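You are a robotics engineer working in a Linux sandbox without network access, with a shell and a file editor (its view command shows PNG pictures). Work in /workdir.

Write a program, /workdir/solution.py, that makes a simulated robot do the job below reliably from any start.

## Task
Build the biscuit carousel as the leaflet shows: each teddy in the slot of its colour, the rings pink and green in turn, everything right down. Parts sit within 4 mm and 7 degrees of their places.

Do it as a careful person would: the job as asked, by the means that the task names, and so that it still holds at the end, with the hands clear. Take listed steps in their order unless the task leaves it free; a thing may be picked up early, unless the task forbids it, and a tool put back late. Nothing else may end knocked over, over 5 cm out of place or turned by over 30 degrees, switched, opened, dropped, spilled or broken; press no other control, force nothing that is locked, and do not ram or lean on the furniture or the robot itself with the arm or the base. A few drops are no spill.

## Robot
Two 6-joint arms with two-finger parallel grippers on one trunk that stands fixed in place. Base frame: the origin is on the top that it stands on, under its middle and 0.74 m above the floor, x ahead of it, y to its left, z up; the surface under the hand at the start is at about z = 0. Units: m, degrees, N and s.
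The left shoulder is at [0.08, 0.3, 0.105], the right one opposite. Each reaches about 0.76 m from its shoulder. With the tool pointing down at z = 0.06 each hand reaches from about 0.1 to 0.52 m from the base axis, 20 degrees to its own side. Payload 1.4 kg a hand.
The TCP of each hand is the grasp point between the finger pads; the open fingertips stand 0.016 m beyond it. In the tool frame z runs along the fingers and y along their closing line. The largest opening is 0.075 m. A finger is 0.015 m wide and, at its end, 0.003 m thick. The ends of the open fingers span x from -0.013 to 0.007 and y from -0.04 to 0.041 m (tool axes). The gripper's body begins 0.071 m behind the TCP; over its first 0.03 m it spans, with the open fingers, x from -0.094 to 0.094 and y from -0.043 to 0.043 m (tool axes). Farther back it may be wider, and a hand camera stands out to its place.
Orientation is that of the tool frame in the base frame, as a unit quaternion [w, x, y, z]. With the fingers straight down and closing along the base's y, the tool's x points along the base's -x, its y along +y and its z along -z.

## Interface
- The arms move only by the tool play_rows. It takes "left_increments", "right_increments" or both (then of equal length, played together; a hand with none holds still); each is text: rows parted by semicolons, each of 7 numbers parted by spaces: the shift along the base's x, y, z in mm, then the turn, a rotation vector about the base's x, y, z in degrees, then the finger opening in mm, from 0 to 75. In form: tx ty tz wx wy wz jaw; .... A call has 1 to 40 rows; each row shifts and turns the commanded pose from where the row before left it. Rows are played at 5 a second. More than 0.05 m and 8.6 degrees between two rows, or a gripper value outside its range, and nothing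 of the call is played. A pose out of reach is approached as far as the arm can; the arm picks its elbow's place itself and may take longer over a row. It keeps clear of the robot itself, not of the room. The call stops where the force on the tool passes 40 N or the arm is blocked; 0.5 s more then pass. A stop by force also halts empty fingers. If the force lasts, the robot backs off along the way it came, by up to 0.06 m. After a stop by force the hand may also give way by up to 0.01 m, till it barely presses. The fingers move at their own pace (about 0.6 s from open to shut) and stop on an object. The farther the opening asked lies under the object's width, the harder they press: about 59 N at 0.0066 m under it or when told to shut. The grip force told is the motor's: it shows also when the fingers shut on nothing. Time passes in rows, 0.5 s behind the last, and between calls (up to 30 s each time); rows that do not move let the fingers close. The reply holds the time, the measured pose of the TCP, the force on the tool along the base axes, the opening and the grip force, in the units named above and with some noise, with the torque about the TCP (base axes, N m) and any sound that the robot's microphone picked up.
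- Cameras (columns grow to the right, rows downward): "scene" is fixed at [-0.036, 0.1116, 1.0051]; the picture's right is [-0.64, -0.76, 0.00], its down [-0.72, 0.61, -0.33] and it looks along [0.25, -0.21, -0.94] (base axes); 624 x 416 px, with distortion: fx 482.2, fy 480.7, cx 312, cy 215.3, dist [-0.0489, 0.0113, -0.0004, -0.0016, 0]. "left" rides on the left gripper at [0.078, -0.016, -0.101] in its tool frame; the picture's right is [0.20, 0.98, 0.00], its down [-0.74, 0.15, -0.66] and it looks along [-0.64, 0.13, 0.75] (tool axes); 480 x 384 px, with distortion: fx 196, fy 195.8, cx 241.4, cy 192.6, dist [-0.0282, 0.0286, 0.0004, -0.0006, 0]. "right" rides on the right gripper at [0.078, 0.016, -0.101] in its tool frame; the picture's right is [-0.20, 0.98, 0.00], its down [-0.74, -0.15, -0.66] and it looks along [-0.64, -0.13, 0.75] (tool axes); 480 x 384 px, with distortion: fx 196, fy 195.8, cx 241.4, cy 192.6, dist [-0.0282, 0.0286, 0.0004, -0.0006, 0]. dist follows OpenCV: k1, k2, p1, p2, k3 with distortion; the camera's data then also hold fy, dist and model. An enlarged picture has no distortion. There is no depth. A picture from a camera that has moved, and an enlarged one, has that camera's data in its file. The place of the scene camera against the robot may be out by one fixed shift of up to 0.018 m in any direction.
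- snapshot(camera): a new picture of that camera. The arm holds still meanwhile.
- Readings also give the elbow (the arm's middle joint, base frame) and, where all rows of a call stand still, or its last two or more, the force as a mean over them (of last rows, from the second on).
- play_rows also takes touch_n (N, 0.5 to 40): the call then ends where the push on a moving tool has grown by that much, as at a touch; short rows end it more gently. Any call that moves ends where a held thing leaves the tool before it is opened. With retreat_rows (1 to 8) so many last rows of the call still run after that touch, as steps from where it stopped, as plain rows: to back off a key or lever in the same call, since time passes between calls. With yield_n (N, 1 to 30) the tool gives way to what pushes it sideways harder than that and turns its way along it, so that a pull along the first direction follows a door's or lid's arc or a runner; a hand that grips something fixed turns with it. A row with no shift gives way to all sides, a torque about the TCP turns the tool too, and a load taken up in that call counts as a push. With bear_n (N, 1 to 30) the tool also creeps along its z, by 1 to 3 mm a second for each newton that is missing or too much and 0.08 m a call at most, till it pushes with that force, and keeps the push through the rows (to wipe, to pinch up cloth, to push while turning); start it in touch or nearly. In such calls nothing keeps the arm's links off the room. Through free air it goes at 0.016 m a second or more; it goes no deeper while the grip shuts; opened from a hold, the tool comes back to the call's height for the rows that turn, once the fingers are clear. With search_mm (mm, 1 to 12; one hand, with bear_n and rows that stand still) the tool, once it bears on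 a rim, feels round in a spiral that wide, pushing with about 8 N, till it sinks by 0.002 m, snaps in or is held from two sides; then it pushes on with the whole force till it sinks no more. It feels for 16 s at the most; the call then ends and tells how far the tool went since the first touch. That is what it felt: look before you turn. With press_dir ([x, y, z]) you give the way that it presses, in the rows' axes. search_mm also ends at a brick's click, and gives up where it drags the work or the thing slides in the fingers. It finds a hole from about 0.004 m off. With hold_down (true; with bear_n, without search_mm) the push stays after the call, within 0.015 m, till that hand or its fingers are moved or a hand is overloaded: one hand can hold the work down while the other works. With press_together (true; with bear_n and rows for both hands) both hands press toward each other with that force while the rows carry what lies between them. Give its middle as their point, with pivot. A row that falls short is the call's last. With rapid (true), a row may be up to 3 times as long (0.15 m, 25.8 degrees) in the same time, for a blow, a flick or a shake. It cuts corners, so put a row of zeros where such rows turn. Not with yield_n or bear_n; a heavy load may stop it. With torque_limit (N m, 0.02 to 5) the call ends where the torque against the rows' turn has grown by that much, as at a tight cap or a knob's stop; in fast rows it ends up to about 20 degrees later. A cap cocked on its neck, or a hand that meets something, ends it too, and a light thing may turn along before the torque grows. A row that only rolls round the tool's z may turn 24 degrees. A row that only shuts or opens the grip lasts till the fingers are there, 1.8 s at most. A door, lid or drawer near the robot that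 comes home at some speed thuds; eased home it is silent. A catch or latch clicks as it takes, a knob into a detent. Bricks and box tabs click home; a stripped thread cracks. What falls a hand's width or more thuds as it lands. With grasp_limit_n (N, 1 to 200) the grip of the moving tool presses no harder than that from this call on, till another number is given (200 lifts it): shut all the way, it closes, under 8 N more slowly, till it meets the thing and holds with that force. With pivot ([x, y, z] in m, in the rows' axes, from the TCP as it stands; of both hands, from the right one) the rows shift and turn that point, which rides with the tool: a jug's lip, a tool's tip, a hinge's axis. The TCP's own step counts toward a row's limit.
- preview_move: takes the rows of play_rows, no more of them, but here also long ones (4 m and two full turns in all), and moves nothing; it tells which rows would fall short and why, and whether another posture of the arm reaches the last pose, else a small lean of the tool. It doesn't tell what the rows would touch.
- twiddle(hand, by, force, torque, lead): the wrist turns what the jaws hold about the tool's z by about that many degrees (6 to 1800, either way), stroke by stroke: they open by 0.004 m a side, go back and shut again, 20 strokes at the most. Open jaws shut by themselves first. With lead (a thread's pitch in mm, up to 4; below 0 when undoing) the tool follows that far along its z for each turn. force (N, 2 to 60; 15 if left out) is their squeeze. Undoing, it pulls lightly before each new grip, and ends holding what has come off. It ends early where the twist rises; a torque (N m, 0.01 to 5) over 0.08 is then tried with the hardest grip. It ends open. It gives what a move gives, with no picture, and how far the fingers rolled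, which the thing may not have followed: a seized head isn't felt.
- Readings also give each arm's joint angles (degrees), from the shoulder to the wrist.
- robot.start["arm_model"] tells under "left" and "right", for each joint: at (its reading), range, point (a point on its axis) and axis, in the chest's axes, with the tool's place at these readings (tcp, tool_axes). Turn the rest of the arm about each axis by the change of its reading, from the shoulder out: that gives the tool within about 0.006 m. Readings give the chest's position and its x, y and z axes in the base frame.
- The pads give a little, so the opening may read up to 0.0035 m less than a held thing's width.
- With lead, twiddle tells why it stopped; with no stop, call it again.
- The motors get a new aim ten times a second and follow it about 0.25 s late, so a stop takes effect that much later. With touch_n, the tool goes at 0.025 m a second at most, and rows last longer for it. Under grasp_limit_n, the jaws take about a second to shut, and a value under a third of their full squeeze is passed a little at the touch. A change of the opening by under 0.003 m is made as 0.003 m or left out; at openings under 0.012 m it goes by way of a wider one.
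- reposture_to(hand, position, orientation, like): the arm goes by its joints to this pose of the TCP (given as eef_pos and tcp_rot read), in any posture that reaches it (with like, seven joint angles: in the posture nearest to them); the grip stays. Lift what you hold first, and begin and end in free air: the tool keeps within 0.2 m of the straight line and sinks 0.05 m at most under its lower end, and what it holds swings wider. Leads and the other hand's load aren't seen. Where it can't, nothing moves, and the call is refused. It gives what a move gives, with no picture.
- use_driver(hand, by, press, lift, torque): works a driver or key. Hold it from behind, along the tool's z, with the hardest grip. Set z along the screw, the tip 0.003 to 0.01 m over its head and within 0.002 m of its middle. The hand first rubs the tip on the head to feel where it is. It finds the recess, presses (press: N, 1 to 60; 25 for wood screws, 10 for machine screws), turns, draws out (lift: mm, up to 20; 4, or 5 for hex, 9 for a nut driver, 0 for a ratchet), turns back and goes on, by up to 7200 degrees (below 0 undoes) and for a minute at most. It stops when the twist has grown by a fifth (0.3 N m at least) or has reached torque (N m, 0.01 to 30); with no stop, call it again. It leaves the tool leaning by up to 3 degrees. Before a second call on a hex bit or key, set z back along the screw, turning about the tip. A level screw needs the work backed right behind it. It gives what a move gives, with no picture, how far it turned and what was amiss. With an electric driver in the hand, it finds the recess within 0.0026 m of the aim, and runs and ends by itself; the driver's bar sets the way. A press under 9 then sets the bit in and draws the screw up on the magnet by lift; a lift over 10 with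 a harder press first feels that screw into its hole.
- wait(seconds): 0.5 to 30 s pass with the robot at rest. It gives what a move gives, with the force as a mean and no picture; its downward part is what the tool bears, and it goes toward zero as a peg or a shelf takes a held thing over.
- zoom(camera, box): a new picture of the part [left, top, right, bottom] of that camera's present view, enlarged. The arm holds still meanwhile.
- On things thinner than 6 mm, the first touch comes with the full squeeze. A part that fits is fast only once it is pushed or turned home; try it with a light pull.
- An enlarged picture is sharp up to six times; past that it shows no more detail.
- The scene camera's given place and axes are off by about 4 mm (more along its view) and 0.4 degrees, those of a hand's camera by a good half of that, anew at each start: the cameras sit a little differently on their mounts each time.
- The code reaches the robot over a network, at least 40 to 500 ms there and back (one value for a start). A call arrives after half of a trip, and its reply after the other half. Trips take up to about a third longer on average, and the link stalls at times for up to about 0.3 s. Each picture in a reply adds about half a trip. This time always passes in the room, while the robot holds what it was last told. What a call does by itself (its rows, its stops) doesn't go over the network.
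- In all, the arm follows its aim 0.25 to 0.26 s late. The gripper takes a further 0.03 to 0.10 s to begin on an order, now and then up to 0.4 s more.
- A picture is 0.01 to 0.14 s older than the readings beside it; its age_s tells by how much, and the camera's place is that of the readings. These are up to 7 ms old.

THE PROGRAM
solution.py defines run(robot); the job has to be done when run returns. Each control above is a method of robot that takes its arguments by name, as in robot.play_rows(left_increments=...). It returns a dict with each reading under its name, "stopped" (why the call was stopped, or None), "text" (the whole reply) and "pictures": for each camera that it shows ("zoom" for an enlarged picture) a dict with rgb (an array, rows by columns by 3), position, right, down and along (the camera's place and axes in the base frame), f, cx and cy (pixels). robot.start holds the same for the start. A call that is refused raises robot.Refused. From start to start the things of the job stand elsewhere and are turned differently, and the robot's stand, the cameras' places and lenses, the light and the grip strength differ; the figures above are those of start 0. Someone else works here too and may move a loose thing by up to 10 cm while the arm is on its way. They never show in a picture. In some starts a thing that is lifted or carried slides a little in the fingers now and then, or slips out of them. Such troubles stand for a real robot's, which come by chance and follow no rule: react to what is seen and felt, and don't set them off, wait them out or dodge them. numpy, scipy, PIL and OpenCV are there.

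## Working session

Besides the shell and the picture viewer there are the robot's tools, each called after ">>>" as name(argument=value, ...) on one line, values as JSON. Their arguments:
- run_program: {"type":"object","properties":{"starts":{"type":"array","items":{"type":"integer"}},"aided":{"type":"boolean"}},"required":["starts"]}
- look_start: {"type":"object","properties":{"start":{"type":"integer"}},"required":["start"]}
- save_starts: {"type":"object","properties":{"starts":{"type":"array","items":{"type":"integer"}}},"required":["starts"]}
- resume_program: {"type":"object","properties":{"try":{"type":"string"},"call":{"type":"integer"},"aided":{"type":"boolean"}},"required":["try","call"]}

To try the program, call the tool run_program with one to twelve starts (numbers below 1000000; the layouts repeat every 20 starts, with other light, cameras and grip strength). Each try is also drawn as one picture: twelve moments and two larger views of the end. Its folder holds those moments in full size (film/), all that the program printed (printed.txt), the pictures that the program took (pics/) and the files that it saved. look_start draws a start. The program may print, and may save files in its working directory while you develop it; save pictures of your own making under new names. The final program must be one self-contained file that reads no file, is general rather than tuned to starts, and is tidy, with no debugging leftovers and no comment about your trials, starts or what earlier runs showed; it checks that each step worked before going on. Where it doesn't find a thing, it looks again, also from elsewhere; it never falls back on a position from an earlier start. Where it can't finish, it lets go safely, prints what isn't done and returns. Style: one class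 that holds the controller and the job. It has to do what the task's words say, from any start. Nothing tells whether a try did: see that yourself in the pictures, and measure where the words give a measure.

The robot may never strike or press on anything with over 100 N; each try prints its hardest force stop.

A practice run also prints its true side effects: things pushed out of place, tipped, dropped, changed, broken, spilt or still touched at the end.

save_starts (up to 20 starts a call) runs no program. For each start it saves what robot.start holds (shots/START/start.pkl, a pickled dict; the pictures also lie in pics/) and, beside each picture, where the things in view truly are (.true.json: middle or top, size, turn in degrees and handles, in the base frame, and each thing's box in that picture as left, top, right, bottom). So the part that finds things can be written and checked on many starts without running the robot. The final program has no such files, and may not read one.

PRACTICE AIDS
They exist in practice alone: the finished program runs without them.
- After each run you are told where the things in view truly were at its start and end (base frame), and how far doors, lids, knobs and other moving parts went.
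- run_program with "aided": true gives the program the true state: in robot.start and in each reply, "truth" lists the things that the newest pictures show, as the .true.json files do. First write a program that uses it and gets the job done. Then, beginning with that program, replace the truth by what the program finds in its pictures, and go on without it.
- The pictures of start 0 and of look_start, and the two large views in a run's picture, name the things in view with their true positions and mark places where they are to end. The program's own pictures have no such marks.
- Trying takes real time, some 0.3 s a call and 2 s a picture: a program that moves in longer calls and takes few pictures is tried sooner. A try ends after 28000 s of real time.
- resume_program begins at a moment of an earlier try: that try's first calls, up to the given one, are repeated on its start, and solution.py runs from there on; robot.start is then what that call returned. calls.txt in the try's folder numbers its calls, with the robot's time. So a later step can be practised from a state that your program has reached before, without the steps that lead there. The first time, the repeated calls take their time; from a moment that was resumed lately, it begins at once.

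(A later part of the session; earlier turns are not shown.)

View /workdir/v/m.png

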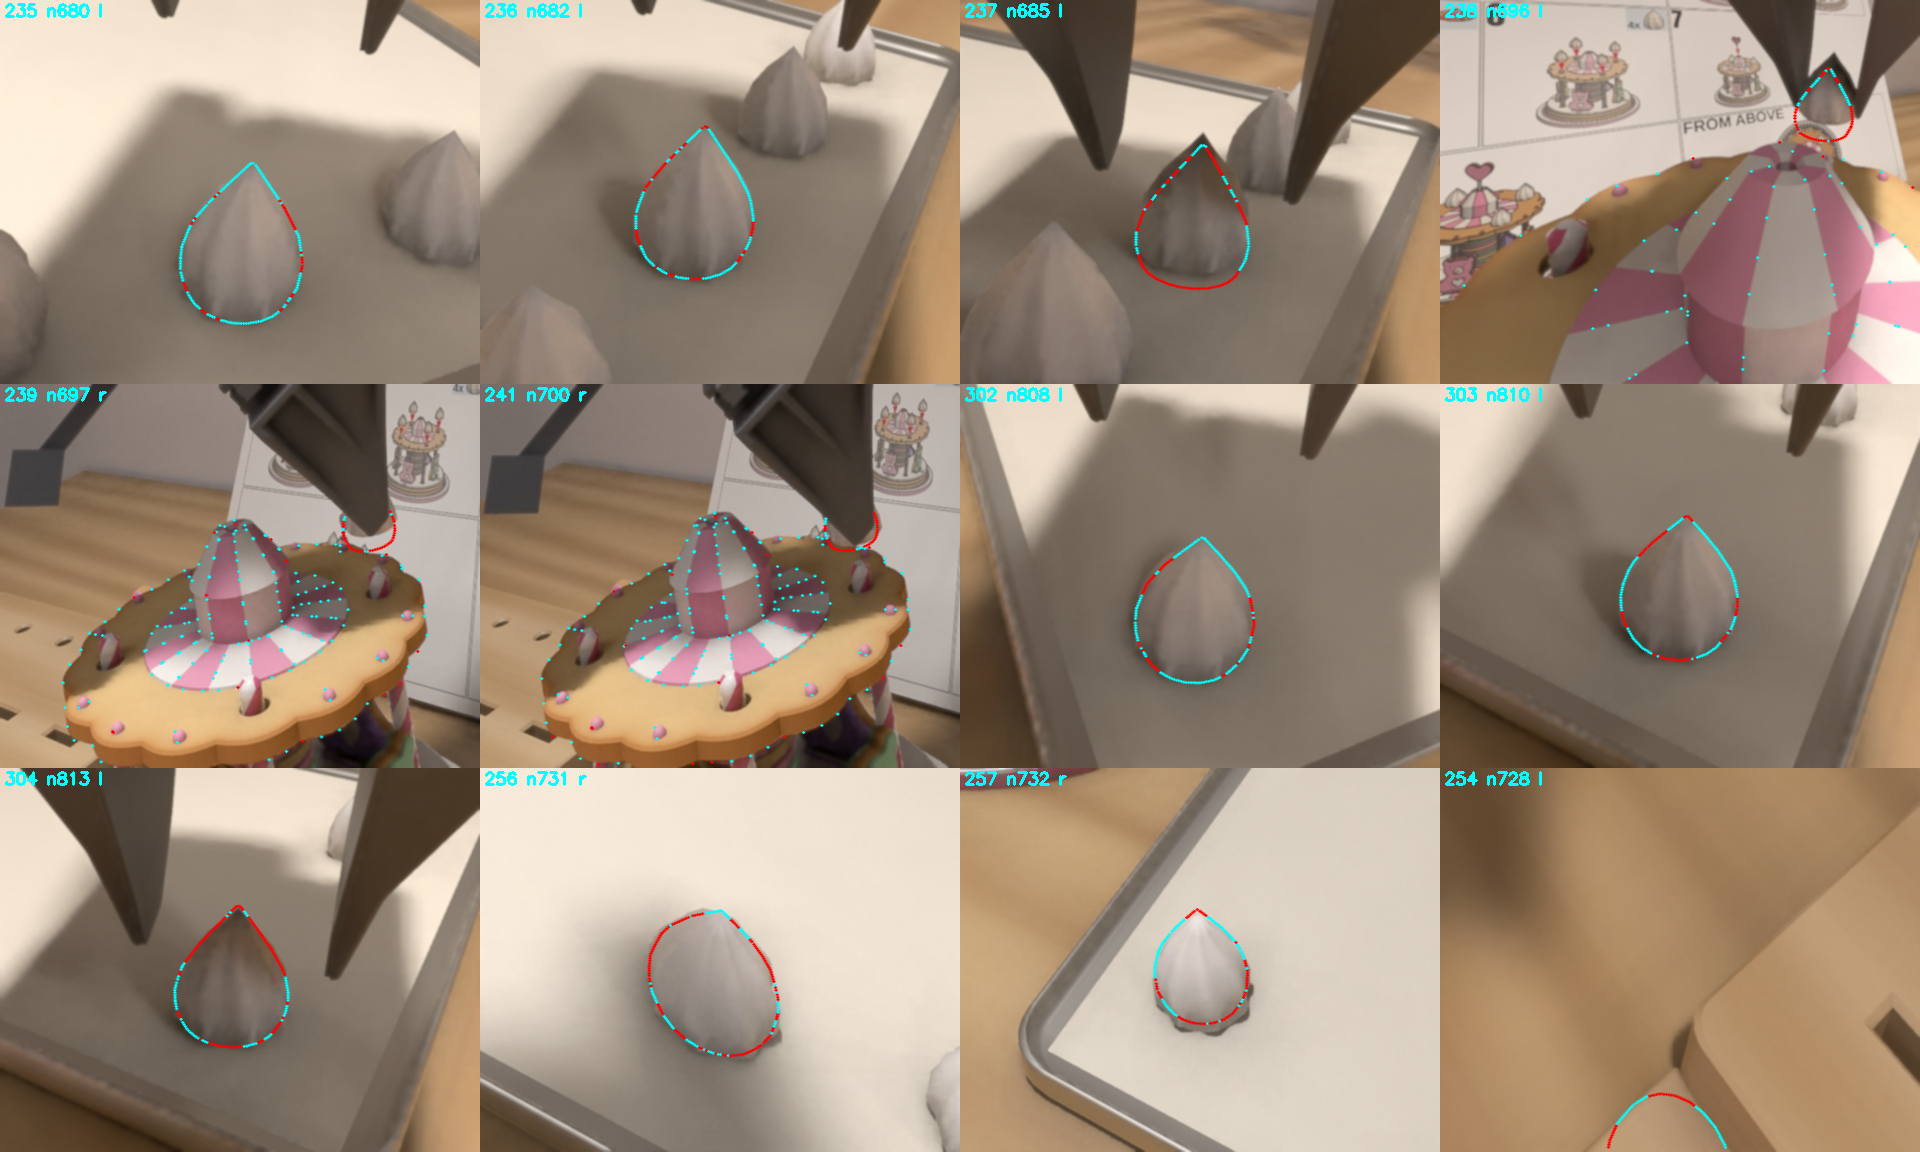

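```bash
cd /workdir; wc -l src/*.py; cat src/e_job.py | sed -n 1,420p
```

```text
  104 src/a_geometry.py
  278 src/b_shapes.py
  259 src/c_vision.py
  171 src/d_arm.py
  782 src/e_job.py
 1594 total
# ---------------------------------------------------------------- the job

TALLEST = 135
RACK_TOP = 24
LIFT, HOVER, MARGIN, SPARE = 45, 12, 14, 13
FRAIL = 6
TILTS = (0, 12, 24, 35, 45, 58)


class Trouble(Exception):
    """A step did not work."""


@dataclass(eq=False)
class Seat:
    kind: str
    colour: str
    pose: np.ndarray  # in the frame of the carousel's base
    depth: float  # that the part goes down after it has met its slot, hole or dowel
    on: object = None  # the seat of the part that it is sighted by, if that is not the base
    part: Thing = None

    def __str__(self):
        return f'{self.colour} {self.kind}'

    def takes(self, part):
        return (part.kind, part.colour) == (self.kind, self.colour)


def leaflet_steps():
    """The seats of each step, in the leaflet's order."""
    heights = DECK + RING_HEIGHT * np.arange(6)
    corners = [turn(Z, 45 + 90 * k) @ shift(HOLE_RADIUS) for k in range(4)]
    roof = Seat('roof', 'pink', shift(z=heights[5]), DOWEL_TOP - heights[5])
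    on_roof = heights[5] + ROOF_PLATE
    return [
        *([Seat('ring', ('pink', 'green')[k % 2], shift(z=z), DOWEL_TOP - z)] for k, z in enumerate(heights[:5])),
        [Seat('teddy', colour, turn(Z, 90 * k) @ shift(SLOT_RADIUS, 0, DECK - TAB) @ turn(Z, 90), TAB)
         for k, colour in enumerate(SLOT_COLOURS)],
        [Seat('pole', 'red', corner @ shift(z=DECK - POLE_DEPTH), POLE_DEPTH) for corner in corners],
        [roof],
        [Seat('meringue', 'pale', corner @ shift(z=on_roof), DECK - POLE_DEPTH + POLE_LENGTH - on_roof, roof)
         for corner in corners],
        [Seat('heart', 'pink', shift(z=heights[5] + ROOF_HEIGHT - STICK_DEPTH) @ turn(Z, 90), STICK_DEPTH, roof)],
    ]


@dataclass
class Plan:
    cost: float
    arm: Arm
    part: Thing
    seat: Seat
    grip: Grip
    grasp: np.ndarray  # the tool in the part's frame
    delivery: np.ndarray  # the tool in the base's frame, with the part in its seat
    short: float  # height above the seat at which the part is let go


class CarouselBuilder:
    def __init__(self, robot):
        self.robot = robot
        self.arms = [Arm(name, robot.start) for name in ('left', 'right')]
        self.steps = leaflet_steps()
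        self.seats = [seat for step in self.steps for seat in step]
        self.base = None
        self.loose = []
        self.racks = []
        self.lost = []
        self.surveyed = self.base_in_doubt = False
        self.origin = None
        self.random = np.random.default_rng(0)

    # ------------------------------------------------------------ the room

    def other(self, arm):
        return self.arms[arm is self.arms[0]]

    def painted(self, without=None):
        """The base and the known parts."""
        return [thing for thing in (self.base, *(seat.part for seat in self.seats), *self.loose)
                if thing and thing is not without]

    def things(self):
        return self.painted() + self.racks

    def move_base(self, frame):
        """Takes the base, with all that is on it, to stand where it was seen."""
        change = shift(*frame[:2, 3]) @ turn(Z, heading(frame[:3, 0])) @ inverse(self.base.pose)
        for thing in [self.base, *(seat.part for seat in self.seats if seat.part)]:
            thing.pose = change @ thing.pose

    def robot_bodies(self):
        return [body for arm in self.arms for body in arm.bodies(arm.tool, arm.width)]

    def obstacles(self, arm, without=None, others=None, floor=0):
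        """Everything that an arm must keep clear of; the leaflet stands behind the work."""
        behind = max([400] + [thing.foot[0] + (120 if thing is self.base else 38)
                              for thing in [*self.racks, self.base] if thing])
        other = self.other(arm)
        return Obstacles([
            *(thing for thing in self.things() if thing is not without and thing is not arm.load),
            *(other.bodies(other.tool, WIDEST) if others is None else others),
            fixture(shift(), slab(2000, 2000, -200, floor if self.surveyed else TALLEST)),
            fixture(shift(behind) @ turn(Y, 12) @ shift(200), slab(200, 2000, -100, 1000)),
            fixture(shift(), drum(58, 0, 1000)),
            fixture(pose(arm.foot), drum(55, 0, 145)), fixture(pose(other.foot), drum(105, 0, 300))])

    # ------------------------------------------------------------ moving

    def play(self, arm, path, in_touch=False):
        """Plays a row for each set of joint readings, leading every joint by its dead band."""
        lead, last, rows = arm.solve(arm.command) - arm.joints, arm.joints, []
        driven = abs(path[-1] - arm.joints) > np.radians(0.3)
        for joints in path:
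            moving, way, band = abs(joints - last) > np.radians(0.04), np.sign(joints - last), arm.dead_band(joints)
            lead = np.where(moving, way * np.clip(way * lead, band, 2 * band), lead)
            last = np.where(moving, joints, last)
            command = arm.tool_at(last + lead)
            step = np.r_[command[:3, 3] - arm.command[:3, 3], np.degrees(to_twist(command @ inverse(arm.command))[3:])]
            cuts = int(max(length(step[:3]) / 48, length(step[3:]) / 8.3)) + 1
            rows += [(*step / cuts, arm.opening)] * cuts
            arm.command = command
        for done in range(0, len(rows), 40):
            self.send(arm, rows[done:done + 40])
        if not in_touch:
            miss = arm.joints - path[-1]
            arm.command = arm.tool_at(last + lead + 0.25 * driven * np.clip(miss, -0.012, 0.012))
            if abs(miss).max() > np.radians(3):
                raise Trouble(f'the {arm.name} arm did not get where it was sent')

    def send(self, arm, rows):
        text = ';'.join(' '.join(f'{value:.3f}' for value in row) for row in rows)
        reply = self.robot.play_rows(**{arm.name + '_increments': text}, grasp_limit_n=arm.grasp_limit)
        for each in self.arms:
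            each.update(reply)
        if reply['stopped'] or 'out of reach' in reply['text']:
            arm.command = arm.reading
            raise Trouble(f'the {arm.name} arm stopped: {reply["stopped"] or "out of reach"}')

    def set_fingers(self, arm, opening, grasp_limit=NO_LIMIT):
        arm.opening, arm.grasp_limit = opening, grasp_limit
        self.send(arm, [(0, 0, 0, 0, 0, 0, opening)])

    def glide(self, arm, goal, speed=8, in_touch=False):
        """Moves the tool along a straight line, by about `speed` millimetres a row."""
        start = arm.tool
        step = to_twist(inverse(start) @ goal)
        count = int(max(length(step[:3]), length(step[3:]) * 200) / speed) + 2
        path = np.array([arm.joints_for(start @ from_twist(step * share)) for share in eased(count)])
        swing = path[:, 0] - arm.joints[0] - arm.slack
        path[:, 0] += np.where(abs(swing) > np.radians(0.04), np.sign(swing) * BACKLASH, -arm.slack)
        self.play(arm, path, in_touch)

    def route(self, arm, goal):
        """Joint readings at the corners of a clear way to a tool pose, or None."""
        obstacles = self.obstacles(arm, floor=15)
        load = arm.load_points()

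        def room(joints):
            tool = arm.true_tool(joints)
            return min(arm.clearance(tool, arm.opening, obstacles, load), MARGIN + 0.4 * arm.room_from_itself(tool))

        def is_clear(a, b):
            """Near the two ends, a leg may be as tight as they are."""
            count = int(rows_between(arm, nodes[a], nodes[b]) * 2.5) + 1
            early, late = (min(rooms[end] - 1.5, MARGIN) for end in (a, b))
            return all(room(nodes[a] + (nodes[b] - nodes[a]) * k / count) > min(MARGIN, early + 2 * k, late + 2 * (count - k))
                       for k in self.random.permutation(np.arange(1, count)))

        def offer(stations):
            for joints in stations:
                if room_to_turn(joints) > 1 and room(joints) > min(MARGIN, min(rooms[:2]) + 5):
                    nodes.append(joints)
                    rooms.append(room(joints))

        nodes = [arm.joints, arm.joints_for(goal)]
        rooms, known = [room(joints) for joints in nodes], {}
        for tool, joints in zip((arm.tool, goal), nodes[:2]):
            inward = unit((arm.foot - tool[:3, 3]) * (1, 1, 0))
            offer(arm.joints_for(pose(back * inward + up * Z) @ tool)
                  for up, back in ((25, 0), (55, 0), (100, 0), (40, 40), (100, 50), (150, 120)))
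            offer([arm.joints_for(self.tucked(arm, np.degrees(joints[0])))])
        for _ in range(4):
            tools = np.array([arm.tool_at(joints)[:3, 3] for joints in nodes])
            costs = 40 + length(tools - tools[:, None]) + 60 * length(np.array(nodes) - np.array(nodes)[:, None])
            while way := cheapest_way(costs, [leg for leg, clear in known.items() if not clear]):
                for leg in zip(way, way[1:]):
                    if leg not in known:
                        known[leg] = known[leg[::-1]] = is_clear(*leg)
                    if not known[leg]:
                        break
                else:
                    return [nodes[k] for k in way[1:]]
            ends = np.array(nodes)[self.random.integers(len(nodes), size=(2, 30))]
            offer(ends[0] + (ends[1] - ends[0]) * self.random.random((30, 1)) + self.random.normal(0, 0.2, (30, 6)))
        return None

    def try_travel(self, arm, goal):
        """Takes the tool to a pose if there is a clear way; the other arm makes room if it has to."""
        other = self.other(arm)
        taken = arm.clearance(goal, arm.opening, Obstacles(other.bodies(other.tool, WIDEST))) < MARGIN
        corners = None if taken else self.route(arm, goal)
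        if corners is None and not other.load and self.park(other):
            corners = self.route(arm, goal)
        if corners:
            self.follow(arm, corners)
        return bool(corners)

    def travel(self, arm, goal):
        if not self.try_travel(arm, goal):
            raise Trouble(f'there is no clear way for the {arm.name} arm')

    def follow(self, arm, corners):
        path = []
        for start, end in zip([arm.joints, *corners], corners):
            path += [start + (end - start) * share for share in eased(int(rows_between(arm, start, end)) + 2)]
        self.play(arm, path)

    @staticmethod
    def tucked(arm, azimuth):
        return pose(arm.foot) @ turn(Z, azimuth) @ shift(210, 0, 250) @ pointing(0, 35)

    def park(self, arm):
        corners = self.route(arm, self.tucked(arm, np.sign(arm.foot[1]) * 30))
        if corners:
            self.follow(arm, corners)
        return bool(corners)

    # ------------------------------------------------------------ looking

    def look(self, arm, centre, radius):
        """An enlarged picture of a ball of space, by one hand's camera."""
        camera = arm.camera_at(arm.tool)
        corners = camera.project(centre + radius * np.r_[np.eye(3), -np.eye(3)] @ camera.pose[:3, :3].T)
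        half = camera.size / 2 * np.clip((np.ptp(corners, axis=0) / camera.size).max(), 1 / 6, 0.6)
        middle = np.clip((corners.min(0) + corners.max(0)) / 2, half, camera.size - half)
        reply = self.robot.zoom(camera=arm.name, box=[round(value) for value in (*middle - half, *middle + half)])
        picture = reply['pictures']['zoom']
        arm.read(picture_pose(picture) @ inverse(arm.mount))
        return View(picture, arm.camera_at(arm.tool).pose, self.robot_bodies())

    def viewpoints(self, arm, target, distances, elevations, rolls=(0,)):
        """Tool poses within reach from which the hand's camera has a target in front of the fingers."""
        for azimuth, distance, elevation, roll in product(range(-120, 121, 15), distances, elevations, rolls):
            sight = pointing(azimuth, 90 - elevation)
            tool = (pose(target - distance * sight[:3, 2]) @ sight @ turn(Z, roll) @ turn(Y, 12)
                    @ pose(-arm.mount[:3, 3]))
            if room_to_turn(arm.joints_for(tool)) > 3 and arm.room_from_itself(tool) > 5:
                yield tool

    def go_and_look(self, target, radius, arms=None):
        """Looks at a place from a clear viewpoint that is picked with some chance in it."""
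        options = [(length(apply(tool, arm.mount[:3, 3]) - target) + 150 * length(arm.joints_for(tool)[4:])
                    + 0.3 * length(arm.foot - target) + 80 * self.random.random(), arm, tool) for arm in arms or self.arms
                   for tool in self.viewpoints(arm, target, (300, 370, 450, 550), (35, 50, 65))]
        for _, arm, tool in sorted(options, key=first):
            if arm.clearance(tool, arm.opening, self.obstacles(arm, others=[])) > 25 and self.try_travel(arm, tool):
                return arm, self.look(arm, target, radius)
        raise Trouble('no viewpoint within reach')

    def find_base(self, arm, view, centre, radius):
        """The base as a sharp picture shows it to an arm that may be far off in its reckoning, or None."""
        def settle(start):
            base.pose = start
            freedom = Freedom(base, pose(base.foot + DECK * Z), spread(20, 20, 20, 5, 5, 5))
            mounted = [Thing(seat.kind, seat.colour, start @ seat.pose) for seat in self.seats if seat.part]
            result = fit([view], [base], [freedom], mounted, (8, 5, 3, 2, 1.2, 0.8))
            return result.share(base), view, base.pose, freedom.frame, result.information

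        base = Thing('base', 'white', np.eye(4))
        for _ in range(2):
            found = [(0,)]
            for height in (0, -25, 25):
                found += map(settle, view.search(base, shift(z=height), centre, radius, 1))
                share, *sighting = max(found, key=first)
                if share > 0.65:
                    return sighting
            if share < 0.3:
                break
            centre, radius = apply(sighting[1], DECK * Z), 50
            view = self.look(arm, centre, 95)
        return None

    def calibrate(self):
        """Finds the base, and each arm's errors from how the base looks in different postures."""
        sightings = []
        for attempt in range(6):
            centre = np.array([330, (-80, -300, 140)[attempt % 3], 0])
            if self.sight_base(*self.go_and_look(centre, 260), centre, 300, sightings):
                break
        else:
            raise Trouble('the base is not to be found')
        for arm in self.arms:
            self.park(self.other(arm))
            obstacles = self.obstacles(arm)
            tools = [tool for tool in self.viewpoints(arm, self.base.foot + DECK * Z, (270, 340, 420, 500),
                                                      (30, 45, 60, 75), (-70, 0, 70))
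                     if arm.clearance(tool, arm.opening, obstacles) > 35]
            postures = np.array([arm.joints_for(tool) for tool in tools])
            novelty = -length(postures[:, 4:])
            for attempt in range(14):
                seen = [joints for each, joints, *_ in sightings if each is arm]
                if len(seen) >= 9:
                    break
                pick = np.argmax(novelty)
                novelty = np.minimum(novelty if attempt else np.inf, length(postures - postures[pick]))
                self.travel(arm, tools[pick])
                view = self.look(arm, self.base.foot + DECK * Z, 100 if len(seen) > 2 else 130)
                self.sight_base(arm, view, self.base.foot, 130, sightings)

    def sight_base(self, arm, view, centre, radius, sightings):
        """Adds a sighting of the base to the calibration, if a picture shows it."""
        sighting = self.find_base(arm, view, centre, radius)
        if sighting is None:
            return False
        view, seen, frame, information = sighting
        doubt = np.linalg.inv(information) + np.diag(spread(0.7, 0.7, 0.7, 0.13, 0.13, 0.13) ** 2)
        sightings.append((arm, arm.joints, arm.slack, inverse(view.pose) @ seen, inverse(frame) @ seen,
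                          np.linalg.cholesky(np.linalg.inv(doubt)).T))
        misfits = self.solve_errors(sightings, seen)
        if misfits.max() > 8:
            del sightings[misfits.argmax()]
            self.solve_errors(sightings, self.base.pose)
        return True

    def solve_errors(self, sightings, guess):
        """Solves for the arms' errors and the base's place, and tells how ill each sighting fits them."""
        def unpacked(values):
            return (shift(*values[:2]) @ turn(Z, values[2]),
                    dict(zip(self.arms, USUAL_ERRORS + values[3:].reshape(2, -1) * ERROR_SPREAD)))

        def residuals(values):
            base, errors = unpacked(values)
            misfits = [values[3:], *((arm.true_tool(arm.home, 0, errors[arm]) - arm.tool_at(arm.home))[:3, 3] / 2.5
                                     for arm in self.arms)]
            for arm, joints, slack, in_camera, in_frame, weight in sightings:
                camera = arm.true_tool(joints, slack, errors[arm]) @ arm.mount @ from_twist(errors[arm][10:16])
                misfits.append(weight @ to_twist(in_frame @ inverse(camera @ in_camera) @ base @ inverse(in_frame)))
            return np.concatenate(misfits)

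        start = np.r_[guess[:2, 3], heading(guess[:3, 0]), *((arm.errors - USUAL_ERRORS) / ERROR_SPREAD for arm in self.arms)]
        solution = least_squares(residuals, start, method='lm', max_nfev=200)
        base, errors = unpacked(solution.x)
        self.base = Thing('base', 'white', base)
        for arm in self.arms:
            arm.errors = errors[arm]
        return length(solution.fun[-6 * len(sightings):].reshape(-1, 6))

    # ------------------------------------------------------------ finding the parts

    @staticmethod
    def rack_under(thing):
        """The piece of rack that a part stands in, if it does."""
        halves = {'teddy': (39, 35), 'pole': (24, 35), 'heart': (24, 35)}.get(thing.kind)
        return [fixture(shift(*thing.foot[:2]), slab(*halves, 0, RACK_TOP))] if halves else []

    def settle_part(self, thing, view, others, aside=()):
        """Fits a part that rests about where it is thought to be, and tells how like it the picture is."""
        kind, aside = KINDS[thing.kind], [copy(each) for each in aside]

        def settle(leeway, reaches):
            doubts = [Freedom(each, pose(thing.centre), spread(1.2, 1.2, 1.2, 0.3, 0.3, 0.3)) for each in aside]
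            return fit([view, *aside], [thing], [Freedom(thing, pose(thing.foot), leeway), *doubts],
                       others + self.rack_under(thing), reaches)

        thing.pose = shift(z=kind.rest_height - thing.foot[2]) @ thing.pose
        rise, lean, yaw = kind.leeway
        result = settle(spread(10, 10, rise, lean, lean, yaw), (5, 2.5, 1.2, 0.8))
        if thing.kind == 'ring' and angle(thing.pose[:3, 2], Z) < 7:
            thing.pose = pose(thing.foot)
            result = settle(spread(5, 5, 3, 0.3, 0.3, 0.01), (2, 1))
        contrast = np.mean([each.contrasts(thing, np.zeros((1, 3)), others) for each in (view, *aside)])
        return (result.share(thing) + contrast) / 2

    def candidates(self, view, kind, colour, centre, radius, count, known):
        """Parts of one sort that a picture may show around a centre."""
        rest = shift(z=KINDS[kind].rest_height)
        probe = Thing(kind, colour, rest)
        return [Thing(kind, colour, start) for start in view.search(probe, rest, centre, radius, count, known)]

    def missing(self):
        """How many parts of each sort are still needed and not known, the large ones first."""
        needed = Counter((seat.kind, seat.colour) for seat in self.seats if not seat.part)
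        needed -= Counter((part.kind, part.colour) for part in self.loose)
        return sorted(needed.items(), key=lambda item: list(KINDS).index(item[0][0]))

    def take_stock(self, arm, view, centre, radius):
        """Adds the missing parts that a picture shows and a closer picture bears out."""
        for (kind, colour), count in self.missing():
            found = [(self.settle_part(thing, view, self.painted()), thing)
                     for thing in self.candidates(view, kind, colour, centre, radius, 4 * count + 3, self.painted())]
            for likeness, thing in sorted(found, key=first, reverse=True)[:2 * count + 1]:
                known, middle = self.painted(), thing.centre[None]
                if (count and likeness > KINDS[kind].likeness - 0.1 and Obstacles(known).distances(middle)[0] > 18
                        and view.first_hits(view.project(middle), known)[0][0] < 0
                        and self.settle_part(thing, self.look(arm, thing.centre, thing.shape.radius + 15), known)
                        > KINDS[kind].likeness):
                    self.loose.append(thing)
                    self.racks += self.rack_under(thing)
                    count -= 1

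    def survey(self, seat):
        """Looks over the table from ever new viewpoints: at first for all parts, later until a seat's part is known."""
        tiles = [np.array([x, self.base.foot[1] + y, 0]) for x, y in (
            (400, 240), (330, -240), (240, 260), (150, 90), (330, 450), (170, -130), (330, -450), (130, 400))]
        eager = len(self.lost) + (0 if self.surveyed else len(tiles) + 3)
        tiles, self.lost = [*self.lost * 2, *tiles * 3], []
        for k, centre in enumerate(tiles):
            if not self.missing() or k >= eager and any(map(seat.takes, self.loose)):
                break
            with suppress(Trouble):
                self.take_stock(*self.go_and_look(centre + 30 * Z, 170), centre, 200)
        self.surveyed = True

    def find_base_again(self):
        for _ in range(6):
            sighting = self.find_base(*self.go_and_look(self.base.centre, 190), self.base.foot, 130)
            if sighting:
                self.base_in_doubt = False
```

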